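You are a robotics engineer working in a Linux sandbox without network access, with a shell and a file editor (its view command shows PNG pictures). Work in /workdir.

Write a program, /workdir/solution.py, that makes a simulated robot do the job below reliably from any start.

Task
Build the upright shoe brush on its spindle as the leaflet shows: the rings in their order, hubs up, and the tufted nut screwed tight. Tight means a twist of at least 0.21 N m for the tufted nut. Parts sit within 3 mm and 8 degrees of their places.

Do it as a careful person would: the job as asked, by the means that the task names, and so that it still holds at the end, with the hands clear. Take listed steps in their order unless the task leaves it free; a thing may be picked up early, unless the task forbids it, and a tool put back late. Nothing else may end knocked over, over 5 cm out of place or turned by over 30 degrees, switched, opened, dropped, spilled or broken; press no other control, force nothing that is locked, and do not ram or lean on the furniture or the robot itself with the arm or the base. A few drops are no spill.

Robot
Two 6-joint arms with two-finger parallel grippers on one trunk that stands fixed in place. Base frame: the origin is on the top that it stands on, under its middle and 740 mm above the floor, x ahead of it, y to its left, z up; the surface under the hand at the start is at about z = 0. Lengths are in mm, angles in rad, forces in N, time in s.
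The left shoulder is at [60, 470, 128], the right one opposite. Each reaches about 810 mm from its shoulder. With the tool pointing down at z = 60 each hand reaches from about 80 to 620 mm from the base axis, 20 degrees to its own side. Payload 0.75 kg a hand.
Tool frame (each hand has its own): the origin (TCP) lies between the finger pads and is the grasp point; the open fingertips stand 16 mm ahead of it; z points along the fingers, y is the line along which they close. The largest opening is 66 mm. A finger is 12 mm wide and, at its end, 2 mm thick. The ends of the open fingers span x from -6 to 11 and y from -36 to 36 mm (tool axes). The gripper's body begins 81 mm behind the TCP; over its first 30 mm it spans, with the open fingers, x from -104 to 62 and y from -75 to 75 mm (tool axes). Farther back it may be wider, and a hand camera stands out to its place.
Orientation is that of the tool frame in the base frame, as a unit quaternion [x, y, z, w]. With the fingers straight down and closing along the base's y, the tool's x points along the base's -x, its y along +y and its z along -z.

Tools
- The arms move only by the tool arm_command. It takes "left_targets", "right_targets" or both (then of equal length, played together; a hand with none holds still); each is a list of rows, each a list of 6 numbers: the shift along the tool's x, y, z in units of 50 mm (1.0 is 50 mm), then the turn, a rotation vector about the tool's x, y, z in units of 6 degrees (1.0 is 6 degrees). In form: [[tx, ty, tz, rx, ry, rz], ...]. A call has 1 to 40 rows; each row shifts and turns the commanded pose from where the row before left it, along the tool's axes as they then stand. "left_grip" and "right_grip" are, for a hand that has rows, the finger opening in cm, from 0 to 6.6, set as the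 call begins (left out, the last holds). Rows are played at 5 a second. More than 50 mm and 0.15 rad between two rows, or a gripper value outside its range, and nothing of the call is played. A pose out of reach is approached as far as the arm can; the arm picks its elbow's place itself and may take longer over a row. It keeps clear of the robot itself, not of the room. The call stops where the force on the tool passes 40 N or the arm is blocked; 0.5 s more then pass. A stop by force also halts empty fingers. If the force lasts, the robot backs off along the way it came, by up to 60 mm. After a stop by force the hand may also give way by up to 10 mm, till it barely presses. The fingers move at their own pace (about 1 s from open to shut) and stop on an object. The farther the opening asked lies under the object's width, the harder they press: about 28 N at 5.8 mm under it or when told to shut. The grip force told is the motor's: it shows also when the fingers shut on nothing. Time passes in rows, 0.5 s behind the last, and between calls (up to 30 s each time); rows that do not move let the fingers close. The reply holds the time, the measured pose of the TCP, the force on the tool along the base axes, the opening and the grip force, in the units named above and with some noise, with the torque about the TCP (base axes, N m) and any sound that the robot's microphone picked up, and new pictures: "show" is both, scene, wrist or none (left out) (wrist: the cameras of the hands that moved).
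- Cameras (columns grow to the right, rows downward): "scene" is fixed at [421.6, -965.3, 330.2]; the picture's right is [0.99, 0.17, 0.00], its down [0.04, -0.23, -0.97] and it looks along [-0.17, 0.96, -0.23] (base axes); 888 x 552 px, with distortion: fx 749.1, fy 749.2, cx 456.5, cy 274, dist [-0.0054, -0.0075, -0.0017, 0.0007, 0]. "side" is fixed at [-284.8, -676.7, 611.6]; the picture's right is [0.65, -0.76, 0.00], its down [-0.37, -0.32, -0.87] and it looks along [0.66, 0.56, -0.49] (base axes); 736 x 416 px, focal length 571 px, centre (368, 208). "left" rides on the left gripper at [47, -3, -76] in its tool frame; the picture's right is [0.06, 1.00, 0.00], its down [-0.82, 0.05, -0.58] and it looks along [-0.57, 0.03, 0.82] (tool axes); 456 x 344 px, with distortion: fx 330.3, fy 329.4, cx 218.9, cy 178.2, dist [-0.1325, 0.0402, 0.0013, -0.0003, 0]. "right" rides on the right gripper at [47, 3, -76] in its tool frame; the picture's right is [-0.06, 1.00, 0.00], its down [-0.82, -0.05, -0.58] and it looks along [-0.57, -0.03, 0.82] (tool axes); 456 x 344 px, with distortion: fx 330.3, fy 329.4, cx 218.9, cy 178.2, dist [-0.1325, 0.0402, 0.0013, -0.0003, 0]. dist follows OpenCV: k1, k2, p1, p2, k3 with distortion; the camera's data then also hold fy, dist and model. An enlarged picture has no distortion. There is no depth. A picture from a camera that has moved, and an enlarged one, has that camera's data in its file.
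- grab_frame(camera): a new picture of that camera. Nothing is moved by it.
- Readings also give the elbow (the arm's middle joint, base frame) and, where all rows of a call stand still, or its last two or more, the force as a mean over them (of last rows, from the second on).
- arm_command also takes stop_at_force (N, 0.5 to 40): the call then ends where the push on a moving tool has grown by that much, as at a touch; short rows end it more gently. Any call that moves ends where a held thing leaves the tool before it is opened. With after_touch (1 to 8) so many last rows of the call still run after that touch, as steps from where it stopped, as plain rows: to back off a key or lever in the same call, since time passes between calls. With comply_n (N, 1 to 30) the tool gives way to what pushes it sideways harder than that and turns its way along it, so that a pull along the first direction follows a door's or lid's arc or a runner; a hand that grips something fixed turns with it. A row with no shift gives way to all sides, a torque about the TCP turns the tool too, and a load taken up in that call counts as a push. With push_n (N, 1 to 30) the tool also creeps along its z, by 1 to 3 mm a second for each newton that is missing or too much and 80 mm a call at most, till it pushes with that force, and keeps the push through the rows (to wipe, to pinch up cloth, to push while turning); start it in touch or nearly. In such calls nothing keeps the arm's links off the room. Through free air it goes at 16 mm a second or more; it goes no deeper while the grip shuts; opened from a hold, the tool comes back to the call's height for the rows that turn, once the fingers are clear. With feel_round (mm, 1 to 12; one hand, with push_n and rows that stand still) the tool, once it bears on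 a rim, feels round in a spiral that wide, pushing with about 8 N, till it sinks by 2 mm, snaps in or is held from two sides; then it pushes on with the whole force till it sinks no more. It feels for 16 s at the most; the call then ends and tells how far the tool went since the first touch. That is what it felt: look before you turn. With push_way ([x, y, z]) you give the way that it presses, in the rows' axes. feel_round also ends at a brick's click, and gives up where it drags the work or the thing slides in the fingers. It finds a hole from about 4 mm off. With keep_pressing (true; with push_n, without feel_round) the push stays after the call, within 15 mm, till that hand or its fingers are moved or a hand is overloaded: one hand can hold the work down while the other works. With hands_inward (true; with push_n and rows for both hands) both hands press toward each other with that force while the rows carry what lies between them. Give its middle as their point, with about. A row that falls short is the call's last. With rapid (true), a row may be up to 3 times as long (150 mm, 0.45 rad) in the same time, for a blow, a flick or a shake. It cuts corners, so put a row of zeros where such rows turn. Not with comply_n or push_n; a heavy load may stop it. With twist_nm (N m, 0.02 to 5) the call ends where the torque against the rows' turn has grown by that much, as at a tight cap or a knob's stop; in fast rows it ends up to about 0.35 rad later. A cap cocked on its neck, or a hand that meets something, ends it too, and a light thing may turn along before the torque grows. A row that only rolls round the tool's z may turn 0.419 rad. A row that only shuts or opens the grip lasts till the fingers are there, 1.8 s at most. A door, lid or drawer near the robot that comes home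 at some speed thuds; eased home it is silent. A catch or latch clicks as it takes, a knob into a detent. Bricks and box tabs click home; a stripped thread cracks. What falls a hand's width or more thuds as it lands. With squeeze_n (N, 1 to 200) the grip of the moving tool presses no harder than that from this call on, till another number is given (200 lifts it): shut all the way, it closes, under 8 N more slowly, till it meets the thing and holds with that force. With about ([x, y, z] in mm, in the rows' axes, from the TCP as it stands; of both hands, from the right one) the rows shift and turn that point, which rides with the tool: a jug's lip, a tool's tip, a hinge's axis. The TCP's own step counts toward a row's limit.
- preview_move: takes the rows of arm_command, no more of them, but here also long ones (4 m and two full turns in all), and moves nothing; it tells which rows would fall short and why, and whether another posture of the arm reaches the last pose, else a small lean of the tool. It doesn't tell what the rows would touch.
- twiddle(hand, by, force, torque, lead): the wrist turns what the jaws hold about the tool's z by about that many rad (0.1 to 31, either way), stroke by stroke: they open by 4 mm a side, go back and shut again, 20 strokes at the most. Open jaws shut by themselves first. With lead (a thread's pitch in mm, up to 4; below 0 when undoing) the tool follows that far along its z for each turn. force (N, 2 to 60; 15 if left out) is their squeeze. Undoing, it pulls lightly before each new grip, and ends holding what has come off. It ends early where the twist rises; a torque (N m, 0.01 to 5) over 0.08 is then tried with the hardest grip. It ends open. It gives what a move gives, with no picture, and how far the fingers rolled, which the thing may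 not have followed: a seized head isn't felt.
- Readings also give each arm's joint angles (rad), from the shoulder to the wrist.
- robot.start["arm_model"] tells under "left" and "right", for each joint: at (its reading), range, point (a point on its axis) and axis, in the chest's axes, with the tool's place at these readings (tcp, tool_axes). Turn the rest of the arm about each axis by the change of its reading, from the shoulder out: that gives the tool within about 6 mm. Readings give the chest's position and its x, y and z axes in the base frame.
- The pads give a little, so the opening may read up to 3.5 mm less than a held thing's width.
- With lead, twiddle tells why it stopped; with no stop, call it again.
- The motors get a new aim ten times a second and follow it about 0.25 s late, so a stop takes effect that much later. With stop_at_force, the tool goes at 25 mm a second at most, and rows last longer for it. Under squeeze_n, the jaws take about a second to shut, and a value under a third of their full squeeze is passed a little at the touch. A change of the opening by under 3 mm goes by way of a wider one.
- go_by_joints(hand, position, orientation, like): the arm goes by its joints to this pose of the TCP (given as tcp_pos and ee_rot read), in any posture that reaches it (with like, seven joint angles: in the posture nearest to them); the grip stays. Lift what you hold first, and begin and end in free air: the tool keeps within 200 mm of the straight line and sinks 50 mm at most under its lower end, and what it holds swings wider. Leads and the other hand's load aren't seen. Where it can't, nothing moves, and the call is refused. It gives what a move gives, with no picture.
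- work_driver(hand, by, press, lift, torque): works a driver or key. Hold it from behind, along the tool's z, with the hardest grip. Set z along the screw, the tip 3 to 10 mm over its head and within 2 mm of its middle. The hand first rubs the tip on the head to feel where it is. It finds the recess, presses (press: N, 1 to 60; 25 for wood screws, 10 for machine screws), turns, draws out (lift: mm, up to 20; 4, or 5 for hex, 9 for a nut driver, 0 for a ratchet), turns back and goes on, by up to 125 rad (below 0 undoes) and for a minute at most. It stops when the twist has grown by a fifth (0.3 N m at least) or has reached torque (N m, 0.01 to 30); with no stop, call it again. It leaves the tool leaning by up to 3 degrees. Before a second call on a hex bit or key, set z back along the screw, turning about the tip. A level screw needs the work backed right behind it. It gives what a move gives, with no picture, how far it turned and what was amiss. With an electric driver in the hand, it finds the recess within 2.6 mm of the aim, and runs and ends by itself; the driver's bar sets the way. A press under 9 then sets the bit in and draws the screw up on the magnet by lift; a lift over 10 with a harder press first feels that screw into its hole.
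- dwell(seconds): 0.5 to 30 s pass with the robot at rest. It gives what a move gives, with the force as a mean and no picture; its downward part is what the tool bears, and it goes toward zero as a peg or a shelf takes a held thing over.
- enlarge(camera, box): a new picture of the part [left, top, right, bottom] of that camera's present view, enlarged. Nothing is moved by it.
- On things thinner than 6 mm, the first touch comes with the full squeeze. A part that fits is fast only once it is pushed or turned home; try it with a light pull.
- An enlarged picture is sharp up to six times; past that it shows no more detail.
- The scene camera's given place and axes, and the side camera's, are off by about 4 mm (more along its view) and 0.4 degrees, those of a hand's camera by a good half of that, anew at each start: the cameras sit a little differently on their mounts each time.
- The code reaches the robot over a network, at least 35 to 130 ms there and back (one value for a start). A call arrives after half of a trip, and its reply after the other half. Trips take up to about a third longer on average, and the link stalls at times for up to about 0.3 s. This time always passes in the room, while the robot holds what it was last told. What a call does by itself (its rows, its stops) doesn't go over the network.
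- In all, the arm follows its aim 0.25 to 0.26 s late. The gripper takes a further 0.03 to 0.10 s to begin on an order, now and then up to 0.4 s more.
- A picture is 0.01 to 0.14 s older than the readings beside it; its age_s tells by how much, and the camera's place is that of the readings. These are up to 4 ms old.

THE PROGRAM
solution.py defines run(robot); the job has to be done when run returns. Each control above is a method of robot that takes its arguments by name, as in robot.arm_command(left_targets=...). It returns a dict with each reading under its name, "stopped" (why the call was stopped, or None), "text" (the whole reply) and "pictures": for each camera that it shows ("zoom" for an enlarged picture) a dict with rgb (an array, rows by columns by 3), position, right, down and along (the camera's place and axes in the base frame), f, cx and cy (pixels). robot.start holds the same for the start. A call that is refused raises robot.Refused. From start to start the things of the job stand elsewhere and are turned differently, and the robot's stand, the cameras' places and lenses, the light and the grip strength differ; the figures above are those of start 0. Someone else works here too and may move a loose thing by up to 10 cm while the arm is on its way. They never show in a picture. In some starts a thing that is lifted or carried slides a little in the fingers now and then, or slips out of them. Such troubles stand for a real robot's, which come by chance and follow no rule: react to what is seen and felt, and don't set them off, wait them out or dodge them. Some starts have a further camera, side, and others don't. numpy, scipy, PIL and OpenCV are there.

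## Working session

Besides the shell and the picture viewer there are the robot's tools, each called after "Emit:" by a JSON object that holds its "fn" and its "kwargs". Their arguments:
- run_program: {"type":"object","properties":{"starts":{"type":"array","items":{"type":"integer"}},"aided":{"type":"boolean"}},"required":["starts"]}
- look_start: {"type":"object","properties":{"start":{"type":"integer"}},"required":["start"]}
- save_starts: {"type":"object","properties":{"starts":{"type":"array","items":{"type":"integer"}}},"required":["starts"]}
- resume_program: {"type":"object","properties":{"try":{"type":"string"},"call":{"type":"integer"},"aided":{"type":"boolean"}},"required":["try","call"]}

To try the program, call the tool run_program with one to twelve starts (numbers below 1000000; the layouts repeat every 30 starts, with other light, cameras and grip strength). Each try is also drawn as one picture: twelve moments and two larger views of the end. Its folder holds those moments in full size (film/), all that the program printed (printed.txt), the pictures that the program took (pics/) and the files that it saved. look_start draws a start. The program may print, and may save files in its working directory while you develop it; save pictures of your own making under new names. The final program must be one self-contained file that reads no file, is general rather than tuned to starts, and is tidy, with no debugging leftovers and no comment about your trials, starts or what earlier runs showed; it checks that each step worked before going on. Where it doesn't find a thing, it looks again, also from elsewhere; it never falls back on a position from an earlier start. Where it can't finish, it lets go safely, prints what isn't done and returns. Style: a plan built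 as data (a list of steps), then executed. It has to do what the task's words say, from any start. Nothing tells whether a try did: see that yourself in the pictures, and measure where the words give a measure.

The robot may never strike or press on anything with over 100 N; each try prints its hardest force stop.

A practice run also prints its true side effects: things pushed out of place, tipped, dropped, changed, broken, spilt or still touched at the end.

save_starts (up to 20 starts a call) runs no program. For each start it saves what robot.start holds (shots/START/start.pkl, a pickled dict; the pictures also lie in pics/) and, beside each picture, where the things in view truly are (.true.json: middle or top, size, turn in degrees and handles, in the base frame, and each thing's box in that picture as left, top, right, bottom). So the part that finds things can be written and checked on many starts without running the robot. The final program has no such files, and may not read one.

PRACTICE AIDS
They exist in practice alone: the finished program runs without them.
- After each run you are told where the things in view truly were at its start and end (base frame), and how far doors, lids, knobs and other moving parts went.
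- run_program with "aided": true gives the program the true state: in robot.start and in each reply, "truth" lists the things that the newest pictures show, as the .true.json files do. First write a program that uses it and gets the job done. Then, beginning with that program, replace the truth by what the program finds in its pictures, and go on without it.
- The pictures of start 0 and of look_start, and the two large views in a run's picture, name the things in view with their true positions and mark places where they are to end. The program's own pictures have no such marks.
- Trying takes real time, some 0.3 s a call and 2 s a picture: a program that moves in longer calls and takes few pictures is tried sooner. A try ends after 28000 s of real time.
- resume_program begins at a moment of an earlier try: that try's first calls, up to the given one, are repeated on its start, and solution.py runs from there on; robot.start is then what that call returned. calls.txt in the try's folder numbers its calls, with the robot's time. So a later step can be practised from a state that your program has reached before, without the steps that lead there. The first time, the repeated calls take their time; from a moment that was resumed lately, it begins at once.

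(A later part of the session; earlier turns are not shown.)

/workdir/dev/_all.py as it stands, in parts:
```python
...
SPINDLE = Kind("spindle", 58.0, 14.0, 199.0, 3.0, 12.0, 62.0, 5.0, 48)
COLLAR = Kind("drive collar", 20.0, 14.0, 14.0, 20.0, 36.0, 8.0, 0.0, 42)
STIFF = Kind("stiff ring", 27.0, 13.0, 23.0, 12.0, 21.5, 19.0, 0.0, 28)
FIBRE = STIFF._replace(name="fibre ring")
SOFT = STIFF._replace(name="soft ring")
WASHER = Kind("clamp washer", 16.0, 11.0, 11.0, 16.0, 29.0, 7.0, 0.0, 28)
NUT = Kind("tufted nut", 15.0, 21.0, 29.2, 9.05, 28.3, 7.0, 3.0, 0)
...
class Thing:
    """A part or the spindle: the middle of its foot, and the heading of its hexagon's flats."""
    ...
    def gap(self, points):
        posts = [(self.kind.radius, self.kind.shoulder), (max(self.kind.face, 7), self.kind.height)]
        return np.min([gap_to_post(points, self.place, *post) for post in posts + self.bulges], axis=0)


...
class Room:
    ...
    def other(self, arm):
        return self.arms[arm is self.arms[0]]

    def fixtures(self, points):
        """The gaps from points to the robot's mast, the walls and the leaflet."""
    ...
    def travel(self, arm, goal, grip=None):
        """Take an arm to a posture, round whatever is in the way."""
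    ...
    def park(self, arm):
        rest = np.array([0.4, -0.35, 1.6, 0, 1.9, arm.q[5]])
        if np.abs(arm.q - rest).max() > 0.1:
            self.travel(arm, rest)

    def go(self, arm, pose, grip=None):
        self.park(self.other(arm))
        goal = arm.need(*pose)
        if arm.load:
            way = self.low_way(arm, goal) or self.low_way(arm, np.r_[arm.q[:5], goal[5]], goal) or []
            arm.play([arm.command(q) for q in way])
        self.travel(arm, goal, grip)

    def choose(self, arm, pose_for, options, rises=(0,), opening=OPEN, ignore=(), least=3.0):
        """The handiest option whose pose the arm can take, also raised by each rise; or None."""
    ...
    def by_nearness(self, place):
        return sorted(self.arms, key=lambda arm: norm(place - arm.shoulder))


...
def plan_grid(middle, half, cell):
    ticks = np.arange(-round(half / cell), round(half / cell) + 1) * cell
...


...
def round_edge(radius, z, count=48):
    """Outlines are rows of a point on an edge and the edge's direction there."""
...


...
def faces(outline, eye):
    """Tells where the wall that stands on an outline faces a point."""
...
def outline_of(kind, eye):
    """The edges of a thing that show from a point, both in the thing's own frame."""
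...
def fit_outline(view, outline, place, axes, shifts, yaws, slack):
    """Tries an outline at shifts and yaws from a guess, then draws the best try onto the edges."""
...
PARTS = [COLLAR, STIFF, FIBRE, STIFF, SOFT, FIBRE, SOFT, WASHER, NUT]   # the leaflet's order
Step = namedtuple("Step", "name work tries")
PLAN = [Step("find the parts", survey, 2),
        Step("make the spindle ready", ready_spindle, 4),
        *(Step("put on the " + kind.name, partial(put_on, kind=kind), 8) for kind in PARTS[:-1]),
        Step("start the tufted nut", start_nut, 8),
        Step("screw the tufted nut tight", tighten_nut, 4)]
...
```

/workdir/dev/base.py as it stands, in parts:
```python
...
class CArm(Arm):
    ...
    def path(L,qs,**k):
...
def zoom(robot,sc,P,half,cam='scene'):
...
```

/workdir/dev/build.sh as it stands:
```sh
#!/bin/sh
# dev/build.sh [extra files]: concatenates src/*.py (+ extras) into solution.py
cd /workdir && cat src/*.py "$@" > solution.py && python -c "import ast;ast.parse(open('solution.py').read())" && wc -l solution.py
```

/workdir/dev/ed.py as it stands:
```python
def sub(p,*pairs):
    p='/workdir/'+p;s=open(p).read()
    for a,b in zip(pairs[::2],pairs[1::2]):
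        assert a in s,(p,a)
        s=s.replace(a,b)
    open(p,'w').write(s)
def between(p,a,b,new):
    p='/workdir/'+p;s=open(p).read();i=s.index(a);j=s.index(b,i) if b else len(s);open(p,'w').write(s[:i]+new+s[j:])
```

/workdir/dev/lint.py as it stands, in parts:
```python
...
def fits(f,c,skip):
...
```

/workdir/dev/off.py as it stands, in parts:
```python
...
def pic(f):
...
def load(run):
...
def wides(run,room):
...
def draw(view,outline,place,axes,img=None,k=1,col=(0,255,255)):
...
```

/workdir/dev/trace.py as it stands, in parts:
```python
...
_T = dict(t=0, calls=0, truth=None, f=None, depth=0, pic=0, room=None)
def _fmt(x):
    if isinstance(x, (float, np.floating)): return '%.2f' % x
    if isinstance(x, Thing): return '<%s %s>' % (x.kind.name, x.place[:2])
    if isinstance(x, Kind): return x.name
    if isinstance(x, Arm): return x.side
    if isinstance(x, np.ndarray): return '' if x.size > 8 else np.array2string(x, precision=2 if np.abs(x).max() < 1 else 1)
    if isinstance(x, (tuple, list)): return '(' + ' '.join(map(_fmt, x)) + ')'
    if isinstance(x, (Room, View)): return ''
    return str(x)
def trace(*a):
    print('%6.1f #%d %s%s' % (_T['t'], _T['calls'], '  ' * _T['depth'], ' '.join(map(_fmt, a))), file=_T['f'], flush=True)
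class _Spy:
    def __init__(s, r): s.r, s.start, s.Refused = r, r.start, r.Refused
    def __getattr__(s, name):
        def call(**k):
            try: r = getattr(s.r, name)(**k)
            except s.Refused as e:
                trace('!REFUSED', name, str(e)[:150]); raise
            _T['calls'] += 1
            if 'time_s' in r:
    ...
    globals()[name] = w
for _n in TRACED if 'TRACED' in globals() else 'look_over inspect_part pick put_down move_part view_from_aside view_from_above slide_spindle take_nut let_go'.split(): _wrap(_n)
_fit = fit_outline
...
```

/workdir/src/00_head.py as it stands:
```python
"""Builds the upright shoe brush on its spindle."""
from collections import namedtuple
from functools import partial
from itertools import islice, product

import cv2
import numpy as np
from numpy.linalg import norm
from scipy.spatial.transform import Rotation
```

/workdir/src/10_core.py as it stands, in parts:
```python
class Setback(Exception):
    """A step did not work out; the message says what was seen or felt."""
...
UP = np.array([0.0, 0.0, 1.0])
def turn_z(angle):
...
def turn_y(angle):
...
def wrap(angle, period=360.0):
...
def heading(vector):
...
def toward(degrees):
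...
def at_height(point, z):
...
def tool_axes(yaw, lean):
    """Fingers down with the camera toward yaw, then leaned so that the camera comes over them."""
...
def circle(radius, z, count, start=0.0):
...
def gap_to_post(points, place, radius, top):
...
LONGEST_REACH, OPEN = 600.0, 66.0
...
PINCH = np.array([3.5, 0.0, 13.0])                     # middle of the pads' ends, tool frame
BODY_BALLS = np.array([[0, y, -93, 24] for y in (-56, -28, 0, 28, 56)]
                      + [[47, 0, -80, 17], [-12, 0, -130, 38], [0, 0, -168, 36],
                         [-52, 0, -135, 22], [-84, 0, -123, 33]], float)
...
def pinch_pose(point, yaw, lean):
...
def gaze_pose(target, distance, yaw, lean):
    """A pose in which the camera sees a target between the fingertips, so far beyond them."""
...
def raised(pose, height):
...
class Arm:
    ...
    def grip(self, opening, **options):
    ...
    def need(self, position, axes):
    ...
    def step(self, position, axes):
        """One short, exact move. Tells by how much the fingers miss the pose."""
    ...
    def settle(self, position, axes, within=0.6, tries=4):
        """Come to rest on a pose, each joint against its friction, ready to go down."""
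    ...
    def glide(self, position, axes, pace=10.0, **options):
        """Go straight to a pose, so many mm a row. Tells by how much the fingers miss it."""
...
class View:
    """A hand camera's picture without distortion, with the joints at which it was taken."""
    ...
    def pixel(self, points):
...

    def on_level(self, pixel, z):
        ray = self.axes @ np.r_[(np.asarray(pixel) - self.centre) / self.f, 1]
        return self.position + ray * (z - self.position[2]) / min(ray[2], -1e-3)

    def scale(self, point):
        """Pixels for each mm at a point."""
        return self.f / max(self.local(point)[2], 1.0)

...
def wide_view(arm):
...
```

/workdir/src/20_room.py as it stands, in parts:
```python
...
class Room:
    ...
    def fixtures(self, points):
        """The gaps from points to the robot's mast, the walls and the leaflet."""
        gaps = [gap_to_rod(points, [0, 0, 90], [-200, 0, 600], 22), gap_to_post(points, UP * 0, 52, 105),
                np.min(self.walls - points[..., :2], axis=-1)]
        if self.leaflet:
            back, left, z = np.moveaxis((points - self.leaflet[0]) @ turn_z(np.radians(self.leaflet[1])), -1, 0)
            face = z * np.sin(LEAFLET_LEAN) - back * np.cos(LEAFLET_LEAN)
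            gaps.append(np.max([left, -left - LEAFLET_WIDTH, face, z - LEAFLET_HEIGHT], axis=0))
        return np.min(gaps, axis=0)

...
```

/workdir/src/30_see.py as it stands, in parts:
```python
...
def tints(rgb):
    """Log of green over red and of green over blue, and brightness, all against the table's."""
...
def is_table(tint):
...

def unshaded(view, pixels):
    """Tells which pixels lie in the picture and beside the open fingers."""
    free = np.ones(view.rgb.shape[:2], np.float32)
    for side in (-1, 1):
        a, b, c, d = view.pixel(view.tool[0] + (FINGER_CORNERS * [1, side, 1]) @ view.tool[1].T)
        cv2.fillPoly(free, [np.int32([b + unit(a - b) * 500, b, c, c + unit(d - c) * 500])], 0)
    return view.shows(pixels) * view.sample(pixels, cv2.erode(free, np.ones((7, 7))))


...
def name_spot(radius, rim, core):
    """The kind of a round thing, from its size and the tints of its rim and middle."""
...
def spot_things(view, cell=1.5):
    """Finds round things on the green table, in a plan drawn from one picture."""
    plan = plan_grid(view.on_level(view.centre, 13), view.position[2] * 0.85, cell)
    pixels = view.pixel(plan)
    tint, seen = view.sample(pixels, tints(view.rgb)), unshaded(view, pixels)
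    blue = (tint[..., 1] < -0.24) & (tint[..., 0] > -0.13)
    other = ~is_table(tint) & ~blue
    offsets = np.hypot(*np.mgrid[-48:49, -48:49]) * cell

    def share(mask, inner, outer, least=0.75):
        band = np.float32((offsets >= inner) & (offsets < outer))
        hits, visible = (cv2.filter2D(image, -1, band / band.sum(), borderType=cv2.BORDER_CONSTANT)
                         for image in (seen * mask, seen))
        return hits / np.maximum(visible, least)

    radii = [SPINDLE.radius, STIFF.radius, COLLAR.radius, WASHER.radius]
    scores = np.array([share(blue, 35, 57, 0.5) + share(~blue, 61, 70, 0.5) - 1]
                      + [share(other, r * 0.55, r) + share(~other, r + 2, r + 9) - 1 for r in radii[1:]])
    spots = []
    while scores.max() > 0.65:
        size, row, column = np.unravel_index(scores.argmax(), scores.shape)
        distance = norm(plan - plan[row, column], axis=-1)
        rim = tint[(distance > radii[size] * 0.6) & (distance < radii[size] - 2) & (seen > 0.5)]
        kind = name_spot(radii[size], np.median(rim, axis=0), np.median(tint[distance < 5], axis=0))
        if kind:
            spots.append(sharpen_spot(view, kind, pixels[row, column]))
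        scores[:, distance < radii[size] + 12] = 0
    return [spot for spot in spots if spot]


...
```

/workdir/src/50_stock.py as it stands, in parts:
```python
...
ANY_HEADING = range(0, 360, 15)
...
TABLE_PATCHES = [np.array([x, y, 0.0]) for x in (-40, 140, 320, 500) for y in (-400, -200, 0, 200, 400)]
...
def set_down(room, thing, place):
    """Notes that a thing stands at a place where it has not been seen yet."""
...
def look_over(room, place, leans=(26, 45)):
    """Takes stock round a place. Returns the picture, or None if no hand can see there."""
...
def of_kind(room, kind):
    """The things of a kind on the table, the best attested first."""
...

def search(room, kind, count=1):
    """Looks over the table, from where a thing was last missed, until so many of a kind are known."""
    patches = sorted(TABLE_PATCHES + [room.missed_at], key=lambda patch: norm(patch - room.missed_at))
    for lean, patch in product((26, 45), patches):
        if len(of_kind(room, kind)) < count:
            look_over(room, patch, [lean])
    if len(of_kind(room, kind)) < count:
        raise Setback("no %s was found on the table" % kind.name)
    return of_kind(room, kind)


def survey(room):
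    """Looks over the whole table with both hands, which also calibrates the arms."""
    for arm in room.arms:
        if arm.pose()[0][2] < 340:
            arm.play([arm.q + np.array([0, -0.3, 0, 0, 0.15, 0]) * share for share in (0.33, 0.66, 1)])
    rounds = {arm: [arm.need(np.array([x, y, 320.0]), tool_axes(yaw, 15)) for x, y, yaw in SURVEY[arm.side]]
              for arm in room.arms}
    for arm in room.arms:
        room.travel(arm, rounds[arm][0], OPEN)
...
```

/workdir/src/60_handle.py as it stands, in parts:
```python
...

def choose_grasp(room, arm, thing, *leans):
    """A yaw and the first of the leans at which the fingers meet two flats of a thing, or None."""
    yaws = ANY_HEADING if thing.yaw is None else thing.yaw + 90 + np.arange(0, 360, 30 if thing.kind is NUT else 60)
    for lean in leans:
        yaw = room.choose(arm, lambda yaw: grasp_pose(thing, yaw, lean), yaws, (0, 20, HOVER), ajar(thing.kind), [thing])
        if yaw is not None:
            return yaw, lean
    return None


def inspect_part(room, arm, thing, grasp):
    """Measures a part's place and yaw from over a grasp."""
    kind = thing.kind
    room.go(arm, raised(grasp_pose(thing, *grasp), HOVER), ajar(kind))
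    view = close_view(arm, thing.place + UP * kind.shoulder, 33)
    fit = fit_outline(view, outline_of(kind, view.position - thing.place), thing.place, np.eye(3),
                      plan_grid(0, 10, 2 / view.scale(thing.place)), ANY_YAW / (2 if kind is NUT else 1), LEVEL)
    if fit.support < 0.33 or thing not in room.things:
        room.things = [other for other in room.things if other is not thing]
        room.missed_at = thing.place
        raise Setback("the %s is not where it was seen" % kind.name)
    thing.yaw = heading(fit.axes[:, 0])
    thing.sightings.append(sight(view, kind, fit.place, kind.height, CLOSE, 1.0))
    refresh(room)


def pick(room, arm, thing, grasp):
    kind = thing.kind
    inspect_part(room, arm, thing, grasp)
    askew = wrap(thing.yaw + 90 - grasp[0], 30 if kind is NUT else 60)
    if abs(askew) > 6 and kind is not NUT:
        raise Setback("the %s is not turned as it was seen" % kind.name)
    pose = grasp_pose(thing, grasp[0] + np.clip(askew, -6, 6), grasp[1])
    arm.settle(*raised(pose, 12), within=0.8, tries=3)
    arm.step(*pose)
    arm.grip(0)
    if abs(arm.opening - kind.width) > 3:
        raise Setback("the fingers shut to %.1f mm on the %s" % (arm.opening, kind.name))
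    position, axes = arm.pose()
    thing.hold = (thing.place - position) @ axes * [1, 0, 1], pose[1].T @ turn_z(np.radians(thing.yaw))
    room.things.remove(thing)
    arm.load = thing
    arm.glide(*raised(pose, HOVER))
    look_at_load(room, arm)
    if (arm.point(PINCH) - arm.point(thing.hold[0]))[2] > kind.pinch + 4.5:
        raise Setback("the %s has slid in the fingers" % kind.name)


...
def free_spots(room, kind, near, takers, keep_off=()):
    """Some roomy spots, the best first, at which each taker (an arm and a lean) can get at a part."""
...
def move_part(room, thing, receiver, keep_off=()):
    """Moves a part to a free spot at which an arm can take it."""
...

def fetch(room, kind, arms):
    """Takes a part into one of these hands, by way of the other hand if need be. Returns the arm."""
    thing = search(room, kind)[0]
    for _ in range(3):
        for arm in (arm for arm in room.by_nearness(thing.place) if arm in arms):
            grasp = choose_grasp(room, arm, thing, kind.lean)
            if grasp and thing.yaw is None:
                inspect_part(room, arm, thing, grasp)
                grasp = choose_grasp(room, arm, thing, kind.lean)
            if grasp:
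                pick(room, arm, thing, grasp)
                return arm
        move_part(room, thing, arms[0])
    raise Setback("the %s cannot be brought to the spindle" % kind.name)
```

```bash
cd /workdir && ls runs/026_start9/pics | tail -4; cat >> dev/off.py <<'E'
def fitviews(run,who):
    "records of fits.pkl with their views"
    room=load(run)
    files={int(os.path.basename(f).split('_')[0]):f for f in glob.glob(run+'/pics/*zoom.png')}
    for r in pickle.load(open(run+'/fits.pkl','rb')):
        if r['who'] in who:
            arm=room.arms[r['side']=='right'];arm.errors,arm.eye=r['errors'],r['eye']
            yield r,View(arm,pic(files[r['call']]))
E
cat > dev/t_nut2.py <<'E'
from off import *
ims=[]
for run in sorted(glob.glob('/workdir/runs/026*')):
    out=[]
    for r,v in fitviews(run,['look_at_nut']):
        foot=r['place'].copy();T=r['truth'];foot[2]=min(max(T[9][0][2]-15.5,189),foot[2]+.6) if abs(T[9][0][2]-15.5-foot[2])>.8 else foot[2]
        rims=np.vstack([round_edge(16,189-foot[2]-d,72) for d in(0,11)]);eye=v.position-foot
        o=np.vstack([outline_of(NUT,eye),rims[faces(rims,eye/1.5)]])
        f=fit_outline(v,o,foot,np.eye(3),plan_grid(0,12,.35),[0],(5,5,.3,1e-5,1e-5,1e-5))
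        out.append('%.2f(%.0f,%.0f)'%(f.support,*(f.place[:2]-T[9][0][:2])))
        ims.append((f.support,draw(v,o,f.place,f.axes)))
    print(run[-7:],*out)
ims.sort(key=lambda x:x[0]);cv2.imwrite('/workdir/view/a.png',np.hstack([i[1] for i in ims[:3]]))
E
cd dev && time python t_nut2.py
```

```text
605_zoom.json
605_zoom.png
625_zoom.json
625_zoom.pngTraceback (most recent call last):
  File "/workdir/dev/t_nut2.py", line 5, in <module>
    for r,v in fitviews(run,['look_at_nut']):
               ~~~~~~~~^^^^^^^^^^^^^^^^^^^^^
  File "/workdir/dev/off.py", line 61, in fitviews
    yield r,View(arm,pic(files[r['call']]))
                         ~~~~~^^^^^^^^^^^
KeyError: 400

real	0m0.618s
user	0m0.690s
sys	0m0.052s
```

```bash
cd /workdir && grep -c enlarge runs/026_start9/calls.txt; ls runs/026_start9/pics/*zoom.png | wc -l; python - <<'E'
import sys; sys.path.insert(0,'/workdir/dev')
from ed import *
sub('dev/off.py',"files={int(os.path.basename(f).split('_')[0]):f for f in glob.glob(run+'/pics/*zoom.png')}","files=dict(zip([int(l.split()[0]) for l in open(run+'/calls.txt') if 'enlarge' in l],sorted(glob.glob(run+'/pics/*zoom.png'),key=lambda f:int(os.path.basename(f).split('_')[0]))))")
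E
cd dev && time python t_nut2.py
```

```text
74
74
start10 0.64(3,1) 0.62(3,1) 0.58(3,1) 0.59(3,1) 0.62(2,2) 0.65(2,2) 0.63(2,1)
start14 0.64(3,-3) 0.67(2,-3) 0.61(2,-3) 0.60(2,-3) 0.62(2,-3) 0.62(2,-3)
start15 0.60(-4,-4) 0.64(-4,-4) 0.65(-3,-5) 0.63(-4,-4) 0.61(-4,-4) 0.53(-4,-3) 0.67(-4,-4) 0.65(-5,-4) 0.73(-4,-4)
start16 0.63(0,-5) 0.58(0,-5) 0.59(0,-5) 0.56(1,-5) 0.64(1,-5) 0.64(-0,-4) 0.64(-0,-3)
start17 0.62(5,5) 0.66(5,5) 0.65(5,5) 0.61(5,5) 0.54(4,4) 0.60(4,4) 0.61(5,4)
start18 0.52(-4,-0) 0.64(-4,-1) 0.66(-4,-1) 0.62(-4,-1) 0.68(-4,-1) 0.66(-3,-1) 0.68(-3,-1) 0.64(-4,-2) 0.63(-4,-1) 0.56(-4,-1) 0.55(-4,-1) 0.51(-4,-2)
start19 0.58(2,4) 0.65(2,4) 0.63(2,4) 0.64(2,4) 0.58(2,5) 0.69(2,5)
_start9 0.56(3,-2) 0.59(3,-2) 0.59(2,-2) 0.59(2,-2) 0.57(2,-3) 0.57(2,-2) 0.46(2,-2) 0.54(2,-2) 0.52(2,-2) 0.57(2,-2) 0.55(2,-2)
real	0m5.862s
user	0m5.637s
sys	0m0.519s
```

```bash
cd /workdir && cat > src/65_fallen.py <<'E'


# --------------------------------------------------- parts that have fallen

def strangeness(room, view, known):
    """A picture that is 1 where something unknown shows, -1 on table and base, 0 where it can't tell."""
    tint = tints(view.rgb)
    pixels = np.dstack(np.meshgrid(*map(np.arange, view.rgb.shape[1::-1])))
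    rays = np.array([view.on_level(pixels[::4, ::4], z) for z in np.arange(0, min(view.position[2], 270), 12)])
    gaps = [room.fixtures(rays) - 4] + [gap_to_post(rays, arm.shoulder, 75, 170) for arm in room.arms]
    gaps += [thing.gap(rays[2:] if thing is room.spindle else rays[:4]) for thing in known]
    free = cv2.resize(np.uint8(np.min(gaps[:3], axis=(0, 1)) > 4)
                      & np.uint8(np.min([gap.min(axis=0) for gap in gaps[3:]], axis=0) > 4), view.rgb.shape[1::-1])
    ground = is_table(tint) | is_blue(tint)
    strange = cv2.morphologyEx(free & ~ground & (unshaded(view, pixels) > 0.5), cv2.MORPH_CLOSE, np.ones((3, 3)))
    return np.where(strange, 1, -np.float32(ground))


def strays(room, view, known):
    """The places where a picture shows something unknown of about a part's size."""
    mask = cv2.morphologyEx(np.uint8(strangeness(room, view, known) > 0), cv2.MORPH_OPEN, np.ones((5, 5)))
    _, _, stats, middles = cv2.connectedComponentsWithStats(mask)
    places = view.on_level(middles[1:], 15)
    return [place for place, area in zip(places, stats[1:, cv2.CC_STAT_AREA])
            if 150 < area / view.scale(place) ** 2 < 3600 and norm(place - view.position) < 600]


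def rims_of(kind, middle, axis):
    """Points round the two convex halves of a part, given the middle of its wide half."""
    neck = kind.radius if kind is NUT else kind.face
    profile = [(kind.radius - 0.4, 0), (kind.radius - 0.4, kind.shoulder), (neck, kind.shoulder), (kind.face, kind.height)]
    radii, heights = np.transpose(profile)[..., None, None]
    across = toward(heading(axis) + 90)
    spokes = circle(1, 0, 20)[:, :2] @ [across, np.cross(axis, across)]
    return (middle + radii * spokes + (heights - kind.shoulder / 2) * axis).reshape(2, -1, 3)


def shadow_of(view, rims):
    shadow = np.zeros(view.rgb.shape[:2], np.uint8)
    for half in view.pixel(rims):
        cv2.fillConvexPoly(shadow, cv2.convexHull(np.int32(np.clip(half, -999, 999) * 16)), 1, shift=4)
    return shadow


def fit_shadows(kind, views, masks, place, levels):
    """The middle and axis at which a part, resting on one of the levels, best covers what is strange."""
    def resting(x, level):
        axis = turn_z(x[2] / 25) @ turn_y(x[3] / 25) @ UP
        return at_height(x, level - rims_of(kind, 0, axis)[..., 2].min()), axis

    def misfit(x, level):
        rims = rims_of(kind, *resting(x, level))
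        shadows = [shadow_of(view, rims) for view in views]
        return -sum(cv2.mean(mask, shadow)[0] * cv2.countNonZero(shadow) for mask, shadow in zip(masks, shadows))

    def descend(x, level, steps):
        simplex = np.vstack([x, x + 6 * np.eye(4)])
        found = minimize(misfit, x, level, "Nelder-Mead", options=dict(initial_simplex=simplex, maxfev=steps))
        return found.fun, tuple(found.x), level

    seeds = [(0, 0), (0, 180)] + list(product(range(0, 360, 60), (35, 90, 145)))
    tries = sorted(descend(np.r_[place[:2], np.radians(seed) * 25], level, 70) for seed, level in product(seeds, levels))
    return resting(*min(descend(np.array(x), level, 200) for _, x, level in tries[:5])[1:])


def examine(room, kind, place, known):
    """Looks at something from several sides. Its middle and axis if it is a part of this kind, else None."""
    views = []
    for side, arm in product((0, 120, 240), room.by_nearness(place)):
        stances = [(side + off + 180 * (lean > 26), lean) for off in (-30, -15, 0, 15, 30) for lean in (-8, 0, 50, 60)]
        stance = room.choose(arm, lambda option: gaze_pose(place, 120, *option), stances, least=20)
        if stance and all(abs(wrap(heading(view.position - place) - side)) > 50 for view in views):
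            room.go(arm, gaze_pose(place, 120, *stance), OPEN)
            views.append(wide_view(arm))
    if not views:
        return None
    masks = [strangeness(room, view, known) for view in views]
    on_base = norm((place - room.spindle.place)[:2]) < SPINDLE.radius + 10
    middle, axis = fit_shadows(kind, views, masks, place, [0, SPINDLE.shoulder][:1 + on_base])
    shadows = [shadow_of(view, rims_of(kind, middle, axis)) for view in views]
    inside, near = np.array(shadows) > 0, np.array([cv2.dilate(shadow, np.ones((21, 21))) for shadow in shadows]) > 0
    strange, ground = np.greater(masks, 0), np.less(masks, 0)
    match = np.sum(inside & strange) / max(np.sum(near & strange | inside & ground), 0.5 * inside.sum(), 1)
    trace("shadow", kind, middle, axis, match, views, shadows, masks)
    if match < 0.7:
        return None
    tint = np.median(np.array([tints(view.rgb) for view in views])[inside & strange], axis=0)
    return (middle, axis) if kind.radius < STIFF.radius or name_spot(kind.radius, tint, tint) is kind else None


def righting_lean(axes, axis):
    """The lean of the hand at which an axis, gripped with these tool axes, would point up."""
    return np.degrees(np.arctan2(axis @ axes[:, 0], -axis @ axes[:, 2]))


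def choose_righting_grasp(room, kind, middle, axis):
    """An arm, a pose across the part from which it is best turned upright, and the end to go up."""
    ends = [axis, -axis] if kind.face == kind.radius else [axis]
    yaws = ANY_HEADING if abs(axis[2]) > 0.98 else heading(axis) + np.array([0, 180])
    options = []
    for end, yaw, lean in product(ends, yaws, range(-50, 46, 5)):
        axes = tool_axes(yaw, lean)
        point = middle + 3 * axes[:, 2] - axis * (kind.shoulder / 2 - min(kind.shoulder / 2, 8))
        needed = righting_lean(axes, end)
        options.append((int(max(-needed - 30, 2 * (needed - 35), 0) // 15), end,
                        pinch_pose(at_height(point, max(point[2], 7)), yaw, lean)))
    for rank, arm in product(range(10), room.by_nearness(middle)):
        best = room.choose(arm, lambda option: option[2], [each for each in options if each[0] == rank], (0, 30, 60))
        if best:
            return arm, best[2], best[1]
    raise Setback("the fallen %s lies where no hand can take it" % kind.name)


def stand_up(room, kind, middle, axis):
    """Takes a fallen part across its width, turns it top up as far as the hand can, and lays it down."""
    arm, pose, end = choose_righting_grasp(room, kind, middle, axis)
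    thing = Thing(kind, at_height(middle, 0))
    thing.bulges.append((kind.radius + 3, rims_of(kind, middle, axis)[..., 2].max()))
    room.things.append(thing)
    try:
        room.go(arm, raised(pose, 60), OPEN)
    finally:
        room.things.remove(thing)
    arm.settle(*raised(pose, 35), within=0.8)
    arm.step(*raised(pose, 17))
    arm.step(*pose)
    arm.grip(0)
    arm.glide(*raised(pose, 60))
    needed = righting_lean(pose[1], end)
    lean = np.clip(needed, np.clip(needed + 35, -78, -45), 45)
    held = (rims_of(kind, middle, axis).reshape(-1, 3) - pose[0]) @ pose[1]
    upward = tool_axes(0, lean)[2]
    height = max(2 - np.min((held - PINCH) @ upward), 6 - np.min((BODY_BALLS[:, :3] - PINCH) @ upward - BODY_BALLS[:, 3]))
    for spot in free_spots(room, kind, middle, [(arm, kind.lean)]):
        pose_for = partial(pinch_pose, spot + UP * height, lean=lean)
        yaw = room.choose(arm, pose_for, ANY_HEADING, (0, 35, 70), least=10)
        if yaw is not None and arm.opening > kind.radius:
            room.go(arm, raised(pose_for(yaw), 70))
            arm.glide(*raised(pose_for(yaw), 12))
            arm.settle(*raised(pose_for(yaw), 12), within=1.5, tries=2)
            arm.step(*pose_for(yaw))
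            pose = pose_for(yaw)
            break
    else:
        arm.glide(*pose)
    arm.grip(OPEN)
    arm.glide(*raised(pose, 70))
    return at_height(arm.point(PINCH), 0)


def recover(room, kind):
    """Looks for a part that has been moved or has fallen, until it stands upright on the table."""
    left, before = PARTS[len(room.stack):], of_kind(room, kind)
    looks, turns, passed = search_order(room), 0, []
    while looks and turns < 5:
        view = look_over(room, *looks.pop(0))
        room.things = [room.spindle] + before + [thing for other in dict.fromkeys(left) if other is not kind
                                                 for thing in of_kind(room, other)[:left.count(other)]]
        for place in sorted(strays(room, view, room.things) if view else [], key=lambda p: norm(p - room.missed_at)):
            lie = sum(norm(place - each) < 25 for each in passed) < 2 and examine(room, kind, place, room.things)
            if not lie:
                passed.append(place)
                continue
            middle, axis = lie
            if (abs(axis[2]) if kind.face == kind.radius else axis[2]) > 0.98 and middle[2] < kind.shoulder / 2 + 6:
                return set_down(room, Thing(kind, middle), middle)
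            room.missed_at = stand_up(room, kind, middle, axis)
            looks, turns = search_order(room), turns + 1
            break
    raise Setback("no %s was found standing on the table" % kind.name)


def fetch(room, kind, arms):
    """Takes a part into one of these hands, by way of the other hand if need be. Returns the arm."""
    while len(of_kind(room, kind)) < PARTS[len(room.stack):].count(kind):
        recover(room, kind)
    thing = of_kind(room, kind)[0]
    for _ in range(3):
        for arm in (arm for arm in room.by_nearness(thing.place) if arm in arms):
            grasp = choose_grasp(room, arm, thing, kind.lean)
            if grasp and thing.yaw is None:
                inspect_part(room, arm, thing, grasp)
                grasp = choose_grasp(room, arm, thing, kind.lean)
            if grasp:
                pick(room, arm, thing, grasp)
                return arm
        move_part(room, thing, arms[0])
    raise Setback("the %s cannot be brought to the spindle" % kind.name)
E
python - <<'E'
import sys; sys.path.insert(0,'/workdir/dev')
from ed import *
s=open('/workdir/src/60_handle.py').read();open('/workdir/src/60_handle.py','w').write(s[:s.index('\n\ndef fetch')])
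sub('src/00_head.py','from scipy.spatial','from scipy.optimize import minimize\nfrom scipy.spatial')
between('src/10_core.py','    def on_level','    def scale','''    def on_level(self, pixels, z):
        rays = (pixels - self.centre) / self.f @ self.axes.T[:2] + self.axes[:, 2]
        return self.position + rays * (z - self.position[2]) / np.minimum(rays[..., 2:], -1e-3)

''')
sub('src/30_see.py','''def unshaded''','''def is_blue(tint):
    return (tint[..., 0] > -0.13) & (tint[..., 1] < -0.24)


def unshaded''','blue = (tint[..., 1] < -0.24) & (tint[..., 0] > -0.13)','blue = is_blue(tint)')
between('src/50_stock.py','def search(','def survey','''def search_order(room):
    """Places and leans from which to look over the table, from where a thing was last missed."""
    patches = sorted(TABLE_PATCHES + [room.missed_at], key=lambda patch: norm(patch - room.missed_at))
    return [(patch, leans) for leans, patch in product([(26, 45), (50, 5)], patches)]


def search(room, kind, count=1):
    """Looks over the table until so many upright things of a kind are known."""
    for look in search_order(room):
        if len(of_kind(room, kind)) >= count:
            return of_kind(room, kind)
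        look_over(room, *look)
    raise Setback("no %s was found on the table" % kind.name)


''')
sub('src/60_handle.py','''        room.things = [other for other in room.things if other is not thing]
        room.missed_at = thing.place
        raise Setback("the %s is not where it was seen" % kind.name)
''','''        raise missed(room, thing, "the %s is not where it was seen" % kind.name)
''','''        raise Setback("the fingers shut to %.1f mm on the %s" % (arm.opening, kind.name))''','''        raise missed(room, thing, "the fingers shut to %.1f mm on the %s" % (arm.opening, kind.name))''','''def choose_grasp''','''def missed(room, thing, message):
    """Strikes out a part, so that it will be looked for. Returns the setback to raise."""
    room.things = [other for other in room.things if other is not thing]
    room.missed_at = thing.place
    return Setback(message)


def choose_grasp''')
sub('dev/trace.py','''def trace(*a):
''','''def trace(*a):
    if a[0] == 'shadow':
        views, shadows, masks = a[-3:]; a = a[:-3]; tiles = []
        for v, s, m in zip(views, shadows, masks):
            im = v.rgb[:, :, ::-1].copy(); cv2.drawContours(im, cv2.findContours(s, 0, 1)[0], -1, (0, 255, 255))
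            mm = np.dstack([np.uint8(m * 100 + 128)] * 3)
            tiles.append(np.hstack([cv2.getRectSubPix(x, (150, 150), tuple(map(float, v.pixel(a[2])))) for x in (im, mm)]))
        _T['pic'] += 1; cv2.imwrite('f%03d_shadow_%d.jpg' % (_T['pic'], _T['calls']), np.hstack(tiles + [tiles[0] * 0] * (3 - len(tiles)))); a += ('f%03d' % _T['pic'],)
        pickle.dump((a[1].name, a[2], a[3], [dict(rgb=v.rgb, f=v.f, centre=v.centre, position=v.position, axes=v.axes, tool=v.tool) for v in views], np.int8(masks), _T['truth']), open('sh%03d.pkl' % _T['pic'], 'wb'))
''','take_nut let_go','take_nut let_go recover examine stand_up','''    if isinstance(x, (tuple, list)): return''','''    if isinstance(x, list) and x and isinstance(x[0], Thing): return ''
    if isinstance(x, (tuple, list)): return''')
E
cat > dev/x_drop.py <<'E'

# experiment: upset each kind of part, then recover it
def _upset(room, kind, tilt, height):
    thing = of_kind(room, kind)[0]
    if room.unsure: return
    for arm in room.by_nearness(thing.place):
        lean = 42 if tilt else kind.lean
        if kind is NUT and tilt: lean = 45
        grasp = choose_grasp(room, arm, thing, lean)
        if grasp:
            inspect_part(room, arm, thing, grasp); grasp = choose_grasp(room, arm, thing, lean)
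        if not grasp: continue
        pick(room, arm, thing, grasp)
        for spot in free_spots(room, kind, thing.place, [(arm, lean)]):
            pf = partial(pinch_pose, spot + UP * height, lean=lean - tilt)
            yaw = room.choose(arm, pf, ANY_HEADING, (0, 40), least=10)
            if yaw is None: continue
            room.park(room.other(arm)); room.travel(arm, arm.need(*raised(pf(yaw), 40))); arm.glide(*pf(yaw))
            arm.load = None; arm.grip(OPEN); arm.glide(*raised(pf(yaw), 40)); room.missed_at = spot
            trace('UPSET', kind, tilt, height, str(_T['truth']))
            return
        raise Setback('no upset')
def _back(room, kind):
    while len(of_kind(room, kind)) < PARTS.count(kind): recover(room, kind)
def _mk(room):
    rng = np.random.default_rng(int(abs(room.spindle.place[0])))
    for kind in (COLLAR, STIFF, FIBRE, SOFT, WASHER, NUT):
        tilt, height = [(0, 235), (90, 34), (135, 75), (90, 34), (135, 75)][rng.integers(5)]
        PLAN.extend([Step('upset', partial(_upset, kind=kind, tilt=tilt, height=height), 2), Step('back ' + kind.name, partial(_back, kind=kind), 1)])
PLAN[1:] = [Step('mk', _mk, 1)]
_so = search_order
def search_order(room): return _so(room)[:7]
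E
dev/build.sh dev/trace.py dev/x_drop.py; python dev/lint.py
cat > dev/t_stray.py <<'E'
from off import *
import time
class U(pickle.Unpickler):
    def persistent_load(s,p): return None if p[0]=='robot' else [k for k in K if k.name==p[1]][0] if p[0]=='kind' else getattr(S,p[1])
def state(run,i):
    f=sorted(glob.glob(run+'/state_*.pkl'),key=lambda f:int(f.split('_')[-1][:-4]))[i];return U(open(f,'rb')).load()[0]
if __name__=='__main__':
  for run in sorted(glob.glob('/workdir/runs/026*'))[:int(sys.argv[1])]:
    room=state(run,1);t0=time.time();out=[];ims=[]
    for v in wides(run,room)[:12]:
        st=strays(room,v,room.things);out+=[tuple(int(x) for x in p[:2]) for p in st]
        m=strangeness(room,v,room.things);im=v.rgb[:,:,::-1].copy();im[m>0]=im[m>0]//2+np.uint8([127,0,127])
        for p in st:cv2.circle(im,tuple(int(x) for x in v.pixel(p)),20,(0,255,255),2)
        ims.append(cv2.resize(im,None,fx=.75,fy=.75))
    print(run[-7:],out,round(time.time()-t0,1))
  cv2.imwrite('/workdir/view/a.png',np.vstack([np.hstack(ims[i:i+4]) for i in(0,4,8)]))
E
cd dev; python t_stray.py 4
```

```text
1811 solution.py
start10 [(72, 382), (151, 469), (67, 380), (162, 488), (66, -382), (157, -487), (119, -391), (236, -601), (147, -440), (107, -383)] 3.3
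start14 [(71, 379), (74, 377), (166, 484), (81, -389), (-62, -407), (152, -429), (157, -446), (-86, -39)] 3.3
start15 [(61, 376), (148, 469), (278, -556), (66, -386), (-79, -385), (135, -413), (147, -447), (119, -396)] 3.1
start16 [(64, 370), (300, 26), (107, 374), (161, 472), (61, -383), (119, -400), (138, -447), (113, -395)] 3.1
```

View /workdir/view/a.png

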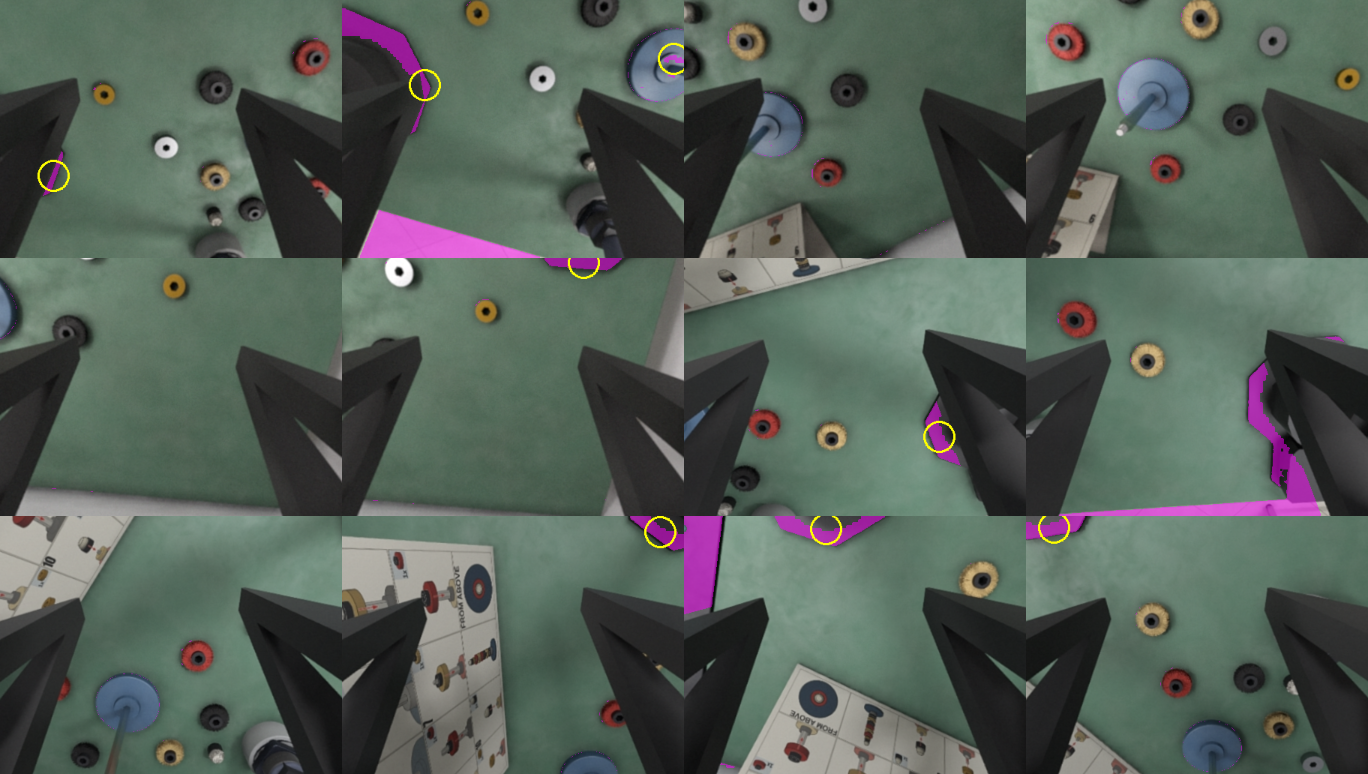

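```bash
cd /workdir && python - <<'E'
import sys; sys.path.insert(0,'/workdir/dev')
from ed import *
sub('src/20_room.py','''        """The gaps from points to the robot's mast, the walls and the leaflet."""''','''        """The gaps from points to the robot's mast and foot plates, the walls and the leaflet."""''',
'''        if self.leaflet:
''','''        gaps += [gap_to_post(points, arm.shoulder - [back, 0, 0], 106, 22) for arm in self.arms for back in (0, 110)]
        if self.leaflet:
''')
between('src/65_fallen.py','    rays = np.array','    ground = ','''    rays = np.array([view.on_level(pixels[2::4, 2::4], z) for z in np.arange(0, min(view.position[2], 270), 7.5)])
    gaps = [room.fixtures(rays[::2]) - 4] + [gap_to_post(rays[::4], arm.shoulder, 75, 170) for arm in room.arms]
    gaps += [thing.gap(rays[3:] if thing is room.spindle else rays[:5]) for thing in known]
    free = cv2.resize(np.uint8(np.min([gap.min(axis=0) for gap in gaps], axis=0) > 4), view.rgb.shape[1::-1])
''')
E
cd dev; python t_stray.py 8; cd ..; dev/build.sh dev/trace.py dev/x_drop.py
```

```text
start10 [(-73, 323), (236, -601)] 3.6
start14 [(-86, -39)] 3.4
start15 [(278, -556), (-71, -345)] 3.7
start16 [] 3.8
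start17 [] 4.1
start18 [(-87, -36)] 3.9
start19 [(497, 11)] 3.7
_start9 [(220, -49)] 3.8
1811 solution.py
```

Emit:
{"fn": "run_program", "kwargs": {"starts": [20,22,23,24,26,28], "aided": true}}

```text
start 20: the program ran to its end; ended at 51 s after 34 calls; force stops 0; side effects: none; picture: runs/027_start20/film.png
truly, at the start (base frame, mm): brush spindle middle [380.0, 183.0, 100.0], turned 96.0 degrees; drive collar middle [147.0, 15.0, 7.0], turned 129.0 degrees; stiff brush ring middle [50.0, -150.0, 12.0], turned -87.0 degrees; fibre brush ring middle [107.0, 236.0, 12.0], turned -40.0 degrees; stiff brush ring middle [342.0, 412.0, 12.0], turned 166.0 degrees; soft brush ring middle [217.0, 96.0, 12.0], turned -9.0 degrees; fibre brush ring middle [157.0, -167.0, 12.0], turned -58.0 degrees; soft brush ring middle [152.0, 364.0, 12.0], turned -170.0 degrees; clamp washer middle [341.0, 62.0, 6.0], turned -127.0 degrees; tufted nut middle [117.0, -64.0, 16.0], turned -95.0 degrees; leaflet middle [440.0, -209.0, 133.0], turned -100.0 degrees
truly, at the end (base frame, mm): brush spindle middle [380.0, 183.0, 100.0], turned 96.0 degrees; drive collar middle [219.0, -45.0, 7.0], turned 131.0 degrees; stiff brush ring middle [50.0, -150.0, 12.0], turned -87.0 degrees; fibre brush ring middle [107.0, 236.0, 12.0], turned -40.0 degrees; stiff brush ring middle [342.0, 412.0, 12.0], turned 166.0 degrees; soft brush ring middle [217.0, 96.0, 12.0], turned -9.0 degrees; fibre brush ring middle [157.0, -167.0, 12.0], turned -58.0 degrees; soft brush ring middle [152.0, 364.0, 12.0], turned -170.0 degrees; clamp washer middle [341.0, 62.0, 6.0], turned -127.0 degrees; tufted nut middle [117.0, -64.0, 16.0], turned -95.0 degrees; leaflet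 middle [440.0, -209.0, 133.0], turned -100.0 degrees
upset: the drive collar is not where it was seen
CRASH ution.py", line 1764, in carry_out
    return _carry(room, step)
  File "solution.py", line 1660, in carry_out
    step.work(room)
    ~~~~~~~~~^^^^^^
  File "solution.py", line 1783, in _upset
    thing = of_kind(room, kind)[0]
            ~~~~~~~~~~~~~~~~~~~^^^
IndexError: list index out of range

start 22: the program ran to its end; ended at 196 s after 97 calls; force stops 0; side effects: none; picture: runs/027_start22/film.png
truly, at the start (base frame, mm): brush spindle middle [427.0, 136.0, 100.0], turned 88.0 degrees; drive collar middle [290.0, 142.0, 7.0], turned -63.0 degrees; stiff brush ring middle [313.0, -77.0, 12.0], turned -33.0 degrees; fibre brush ring middle [400.0, 381.0, 12.0], turned -148.0 degrees; stiff brush ring middle [373.0, 269.0, 12.0], turned 166.0 degrees; soft brush ring middle [319.0, -173.0, 12.0], turned -159.0 degrees; fibre brush ring middle [329.0, 16.0, 12.0], turned -12.0 degrees; soft brush ring middle [131.0, 30.0, 12.0], turned -122.0 degrees; clamp washer middle [286.0, 393.0, 6.0], turned 137.0 degrees; tufted nut middle [79.0, 182.0, 16.0], turned -75.0 degrees; leaflet middle [548.0, -198.0, 133.0], turned -100.0 degrees
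truly, at the end (base frame, mm): brush spindle middle [427.0, 136.0, 100.0], turned 88.0 degrees; drive collar middle [249.0, 110.0, 19.0], turned -120.0 degrees; stiff brush ring middle [313.0, -77.0, 12.0], turned -33.0 degrees; fibre brush ring middle [400.0, 381.0, 12.0], turned -148.0 degrees; stiff brush ring middle [373.0, 269.0, 12.0], turned 166.0 degrees; soft brush ring middle [319.0, -173.0, 12.0], turned -159.0 degrees; fibre brush ring middle [329.0, 16.0, 12.0], turned -12.0 degrees; soft brush ring middle [131.0, 30.0, 12.0], turned -122.0 degrees; clamp washer middle [286.0, 393.0, 6.0], turned 137.0 degrees; tufted nut middle [79.0, 182.0, 16.0], turned -75.0 degrees; leaflet middle [548.0, -198.0, 133.0], turned -100.0 degrees
back drive collar: no drive collar was found standing on the table
not done: back drive collar; upset; back stiff ring; upset; back fibre ring; upset; back soft ring; upset; back clamp washer; upset; back tufted nut

start 23: the program ran to its end; ended at 290 s after 170 calls; force stops 0; side effects: none; picture: runs/027_start23/film.png
truly, at the start (base frame, mm): brush spindle middle [238.0, 19.0, 100.0], turned 67.0 degrees; drive collar middle [91.0, -148.0, 7.0], turned -27.0 degrees; stiff brush ring middle [212.0, -169.0, 12.0], turned -103.0 degrees; fibre brush ring middle [425.0, 133.0, 12.0], turned -98.0 degrees; stiff brush ring middle [386.0, 229.0, 12.0], turned 152.0 degrees; soft brush ring middle [307.0, -343.0, 12.0], turned 16.0 degrees; fibre brush ring middle [68.0, -237.0, 12.0], turned 32.0 degrees; soft brush ring middle [187.0, 317.0, 12.0], turned -47.0 degrees; clamp washer middle [208.0, 133.0, 6.0], turned -123.0 degrees; tufted nut middle [115.0, -19.0, 16.0], turned 5.0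 degrees; leaflet middle [475.0, -289.0, 133.0], turned -95.0 degrees
truly, at the end (base frame, mm): brush spindle middle [238.0, 19.0, 100.0], turned 67.0 degrees; drive collar middle [112.0, -126.0, 7.0], turned 132.0 degrees; stiff brush ring middle [212.0, -169.0, 12.0], turned -103.0 degrees; fibre brush ring middle [425.0, 133.0, 12.0], turned -98.0 degrees; stiff brush ring middle [386.0, 229.0, 12.0], turned 152.0 degrees; soft brush ring middle [307.0, -343.0, 12.0], turned 16.0 degrees; fibre brush ring middle [68.0, -237.0, 12.0], turned 32.0 degrees; soft brush ring middle [187.0, 317.0, 12.0], turned -47.0 degrees; clamp washer middle [208.0, 133.0, 6.0], turned -123.0 degrees; tufted nut middle [115.0, -19.0, 16.0], turned 5.0 degrees; leaflet middle [475.0, -289.0, 133.0], turned -95.0 degrees
back drive collar: no drive collar was found standing on the table
not done: back drive collar; upset; back stiff ring; upset; back fibre ring; upset; back soft ring; upset; back clamp washer; upset; back tufted nut

start 24: the program ran to its end; ended at 94 s after 54 calls; force stops 0; side effects: none; picture: runs/027_start24/film.png
truly, at the start (base frame, mm): brush spindle middle [436.0, 42.0, 100.0], turned 54.0 degrees; drive collar middle [253.0, -151.0, 7.0], turned -63.0 degrees; stiff brush ring middle [304.0, -256.0, 12.0], turned 161.0 degrees; fibre brush ring middle [314.0, 256.0, 12.0], turned -106.0 degrees; stiff brush ring middle [277.0, 160.0, 12.0], turned -148.0 degrees; soft brush ring middle [259.0, 7.0, 12.0], turned -59.0 degrees; fibre brush ring middle [129.0, -187.0, 12.0], turned -69.0 degrees; soft brush ring middle [138.0, 8.0, 12.0], turned 168.0 degrees; clamp washer middle [192.0, -112.0, 6.0], turned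 -90.0 degrees; tufted nut middle [340.0, -159.0, 16.0], turned 97.0 degrees; leaflet middle [530.0, -296.0, 133.0], turned -97.0 degrees
truly, at the end (base frame, mm): brush spindle middle [436.0, 42.0, 100.0], turned 54.0 degrees; drive collar middle [242.0, -55.0, 7.0], turned 128.0 degrees; stiff brush ring middle [304.0, -256.0, 12.0], turned 161.0 degrees; fibre brush ring middle [314.0, 256.0, 12.0], turned -106.0 degrees; stiff brush ring middle [277.0, 160.0, 12.0], turned -148.0 degrees; soft brush ring middle [259.0, 7.0, 12.0], turned -59.0 degrees; fibre brush ring middle [129.0, -187.0, 12.0], turned -69.0 degrees; soft brush ring middle [138.0, 8.0, 12.0], turned 168.0 degrees; clamp washer middle [192.0, -112.0, 6.0], turned -90.0 degrees; tufted nut middle [340.0, -159.0, 16.0], turned 97.0 degrees; leaflet middle [530.0, -296.0, 133.0], turned -97.0 degrees
back drive collar: the fallen drive collar lies where no hand can take it
not done: back drive collar; upset; back stiff ring; upset; back fibre ring; upset; back soft ring; upset; back clamp washer; upset; back tufted nut

start 26: the program ran to its end; ended at 271 s after 174 calls; force stops 0; side effects: none; picture: runs/027_start26/film.png
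truly, at the start (base frame, mm): brush spindle middle [297.0, 85.0, 100.0], turned -87.0 degrees; drive collar middle [315.0, -194.0, 7.0], turned 87.0 degrees; stiff brush ring middle [257.0, -331.0, 12.0], turned -112.0 degrees; fibre brush ring middle [417.0, 167.0, 12.0], turned 137.0 degrees; stiff brush ring middle [258.0, 316.0, 12.0], turned -122.0 degrees; soft brush ring middle [328.0, -109.0, 12.0], turned 164.0 degrees; fibre brush ring middle [146.0, -46.0, 12.0], turned -24.0 degrees; soft brush ring middle [267.0, 408.0, 12.0], turned -59.0 degrees; clamp washer middle [472.0, 81.0, 6.0], turned -36.0 degrees; tufted nut middle [154.0, -183.0, 16.0], turned 141.0 degrees; leaflet middle [518.0, -211.0, 133.0], turned -93.0 degrees
truly, at the end (base frame, mm): brush spindle middle [297.0, 85.0, 100.0], turned -87.0 degrees; drive collar middle [284.0, -227.0, 7.0], turned -60.0 degrees; stiff brush ring middle [257.0, -331.0, 12.0], turned -112.0 degrees; fibre brush ring middle [417.0, 167.0, 12.0], turned 137.0 degrees; stiff brush ring middle [258.0, 316.0, 12.0], turned -122.0 degrees; soft brush ring middle [328.0, -109.0, 12.0], turned 164.0 degrees; fibre brush ring middle [146.0, -46.0, 12.0], turned -24.0 degrees; soft brush ring middle [267.0, 408.0, 12.0], turned -59.0 degrees; clamp washer middle [472.0, 81.0, 6.0], turned -36.0 degrees; tufted nut middle [154.0, -183.0, 16.0], turned 141.0 degrees; leaflet middle [518.0, -211.0, 133.0], turned -93.0 degrees
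back drive collar: no drive collar was found standing on the table
not done: back drive collar; upset; back stiff ring; upset; back fibre ring; upset; back soft ring; upset; back clamp washer; upset; back tufted nut

start 28: the program ran to its end; ended at 267 s after 164 calls; force stops 0; side effects: none; picture: runs/027_start28/film.png
truly, at the start (base frame, mm): brush spindle middle [397.0, 210.0, 100.0], turned -101.0 degrees; drive collar middle [214.0, -87.0, 7.0], turned -136.0 degrees; stiff brush ring middle [339.0, -250.0, 12.0], turned 39.0 degrees; fibre brush ring middle [342.0, 44.0, 12.0], turned -76.0 degrees; stiff brush ring middle [163.0, 117.0, 12.0], turned 14.0 degrees; soft brush ring middle [300.0, -141.0, 12.0], turned 116.0 degrees; fibre brush ring middle [148.0, -234.0, 12.0], turned -177.0 degrees; soft brush ring middle [257.0, 169.0, 12.0], turned 160.0 degrees; clamp washer middle [261.0, 331.0, 6.0], turned 119.0 degrees; tufted nut middle [68.0, -65.0, 16.0], turned 130.0 degrees; leaflet middle [548.0, -198.0, 133.0], turned -100.0 degrees
truly, at the end (base frame, mm): brush spindle middle [397.0, 210.0, 100.0], turned -101.0 degrees; drive collar middle [185.0, -121.0, 7.0], turned -43.0 degrees; stiff brush ring middle [339.0, -250.0, 12.0], turned 39.0 degrees; fibre brush ring middle [342.0, 44.0, 12.0], turned -76.0 degrees; stiff brush ring middle [163.0, 117.0, 12.0], turned 14.0 degrees; soft brush ring middle [300.0, -141.0, 12.0], turned 116.0 degrees; fibre brush ring middle [148.0, -234.0, 12.0], turned -177.0 degrees; soft brush ring middle [257.0, 169.0, 12.0], turned 160.0 degrees; clamp washer middle [261.0, 331.0, 6.0], turned 119.0 degrees; tufted nut middle [68.0, -65.0, 16.0], turned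 130.0 degrees; leaflet middle [548.0, -198.0, 133.0], turned -100.0 degrees
back drive collar: no drive collar was found standing on the table
not done: back drive collar; upset; back stiff ring; upset; back fibre ring; upset; back soft ring; upset; back clamp washer; upset; back tufted nut
```

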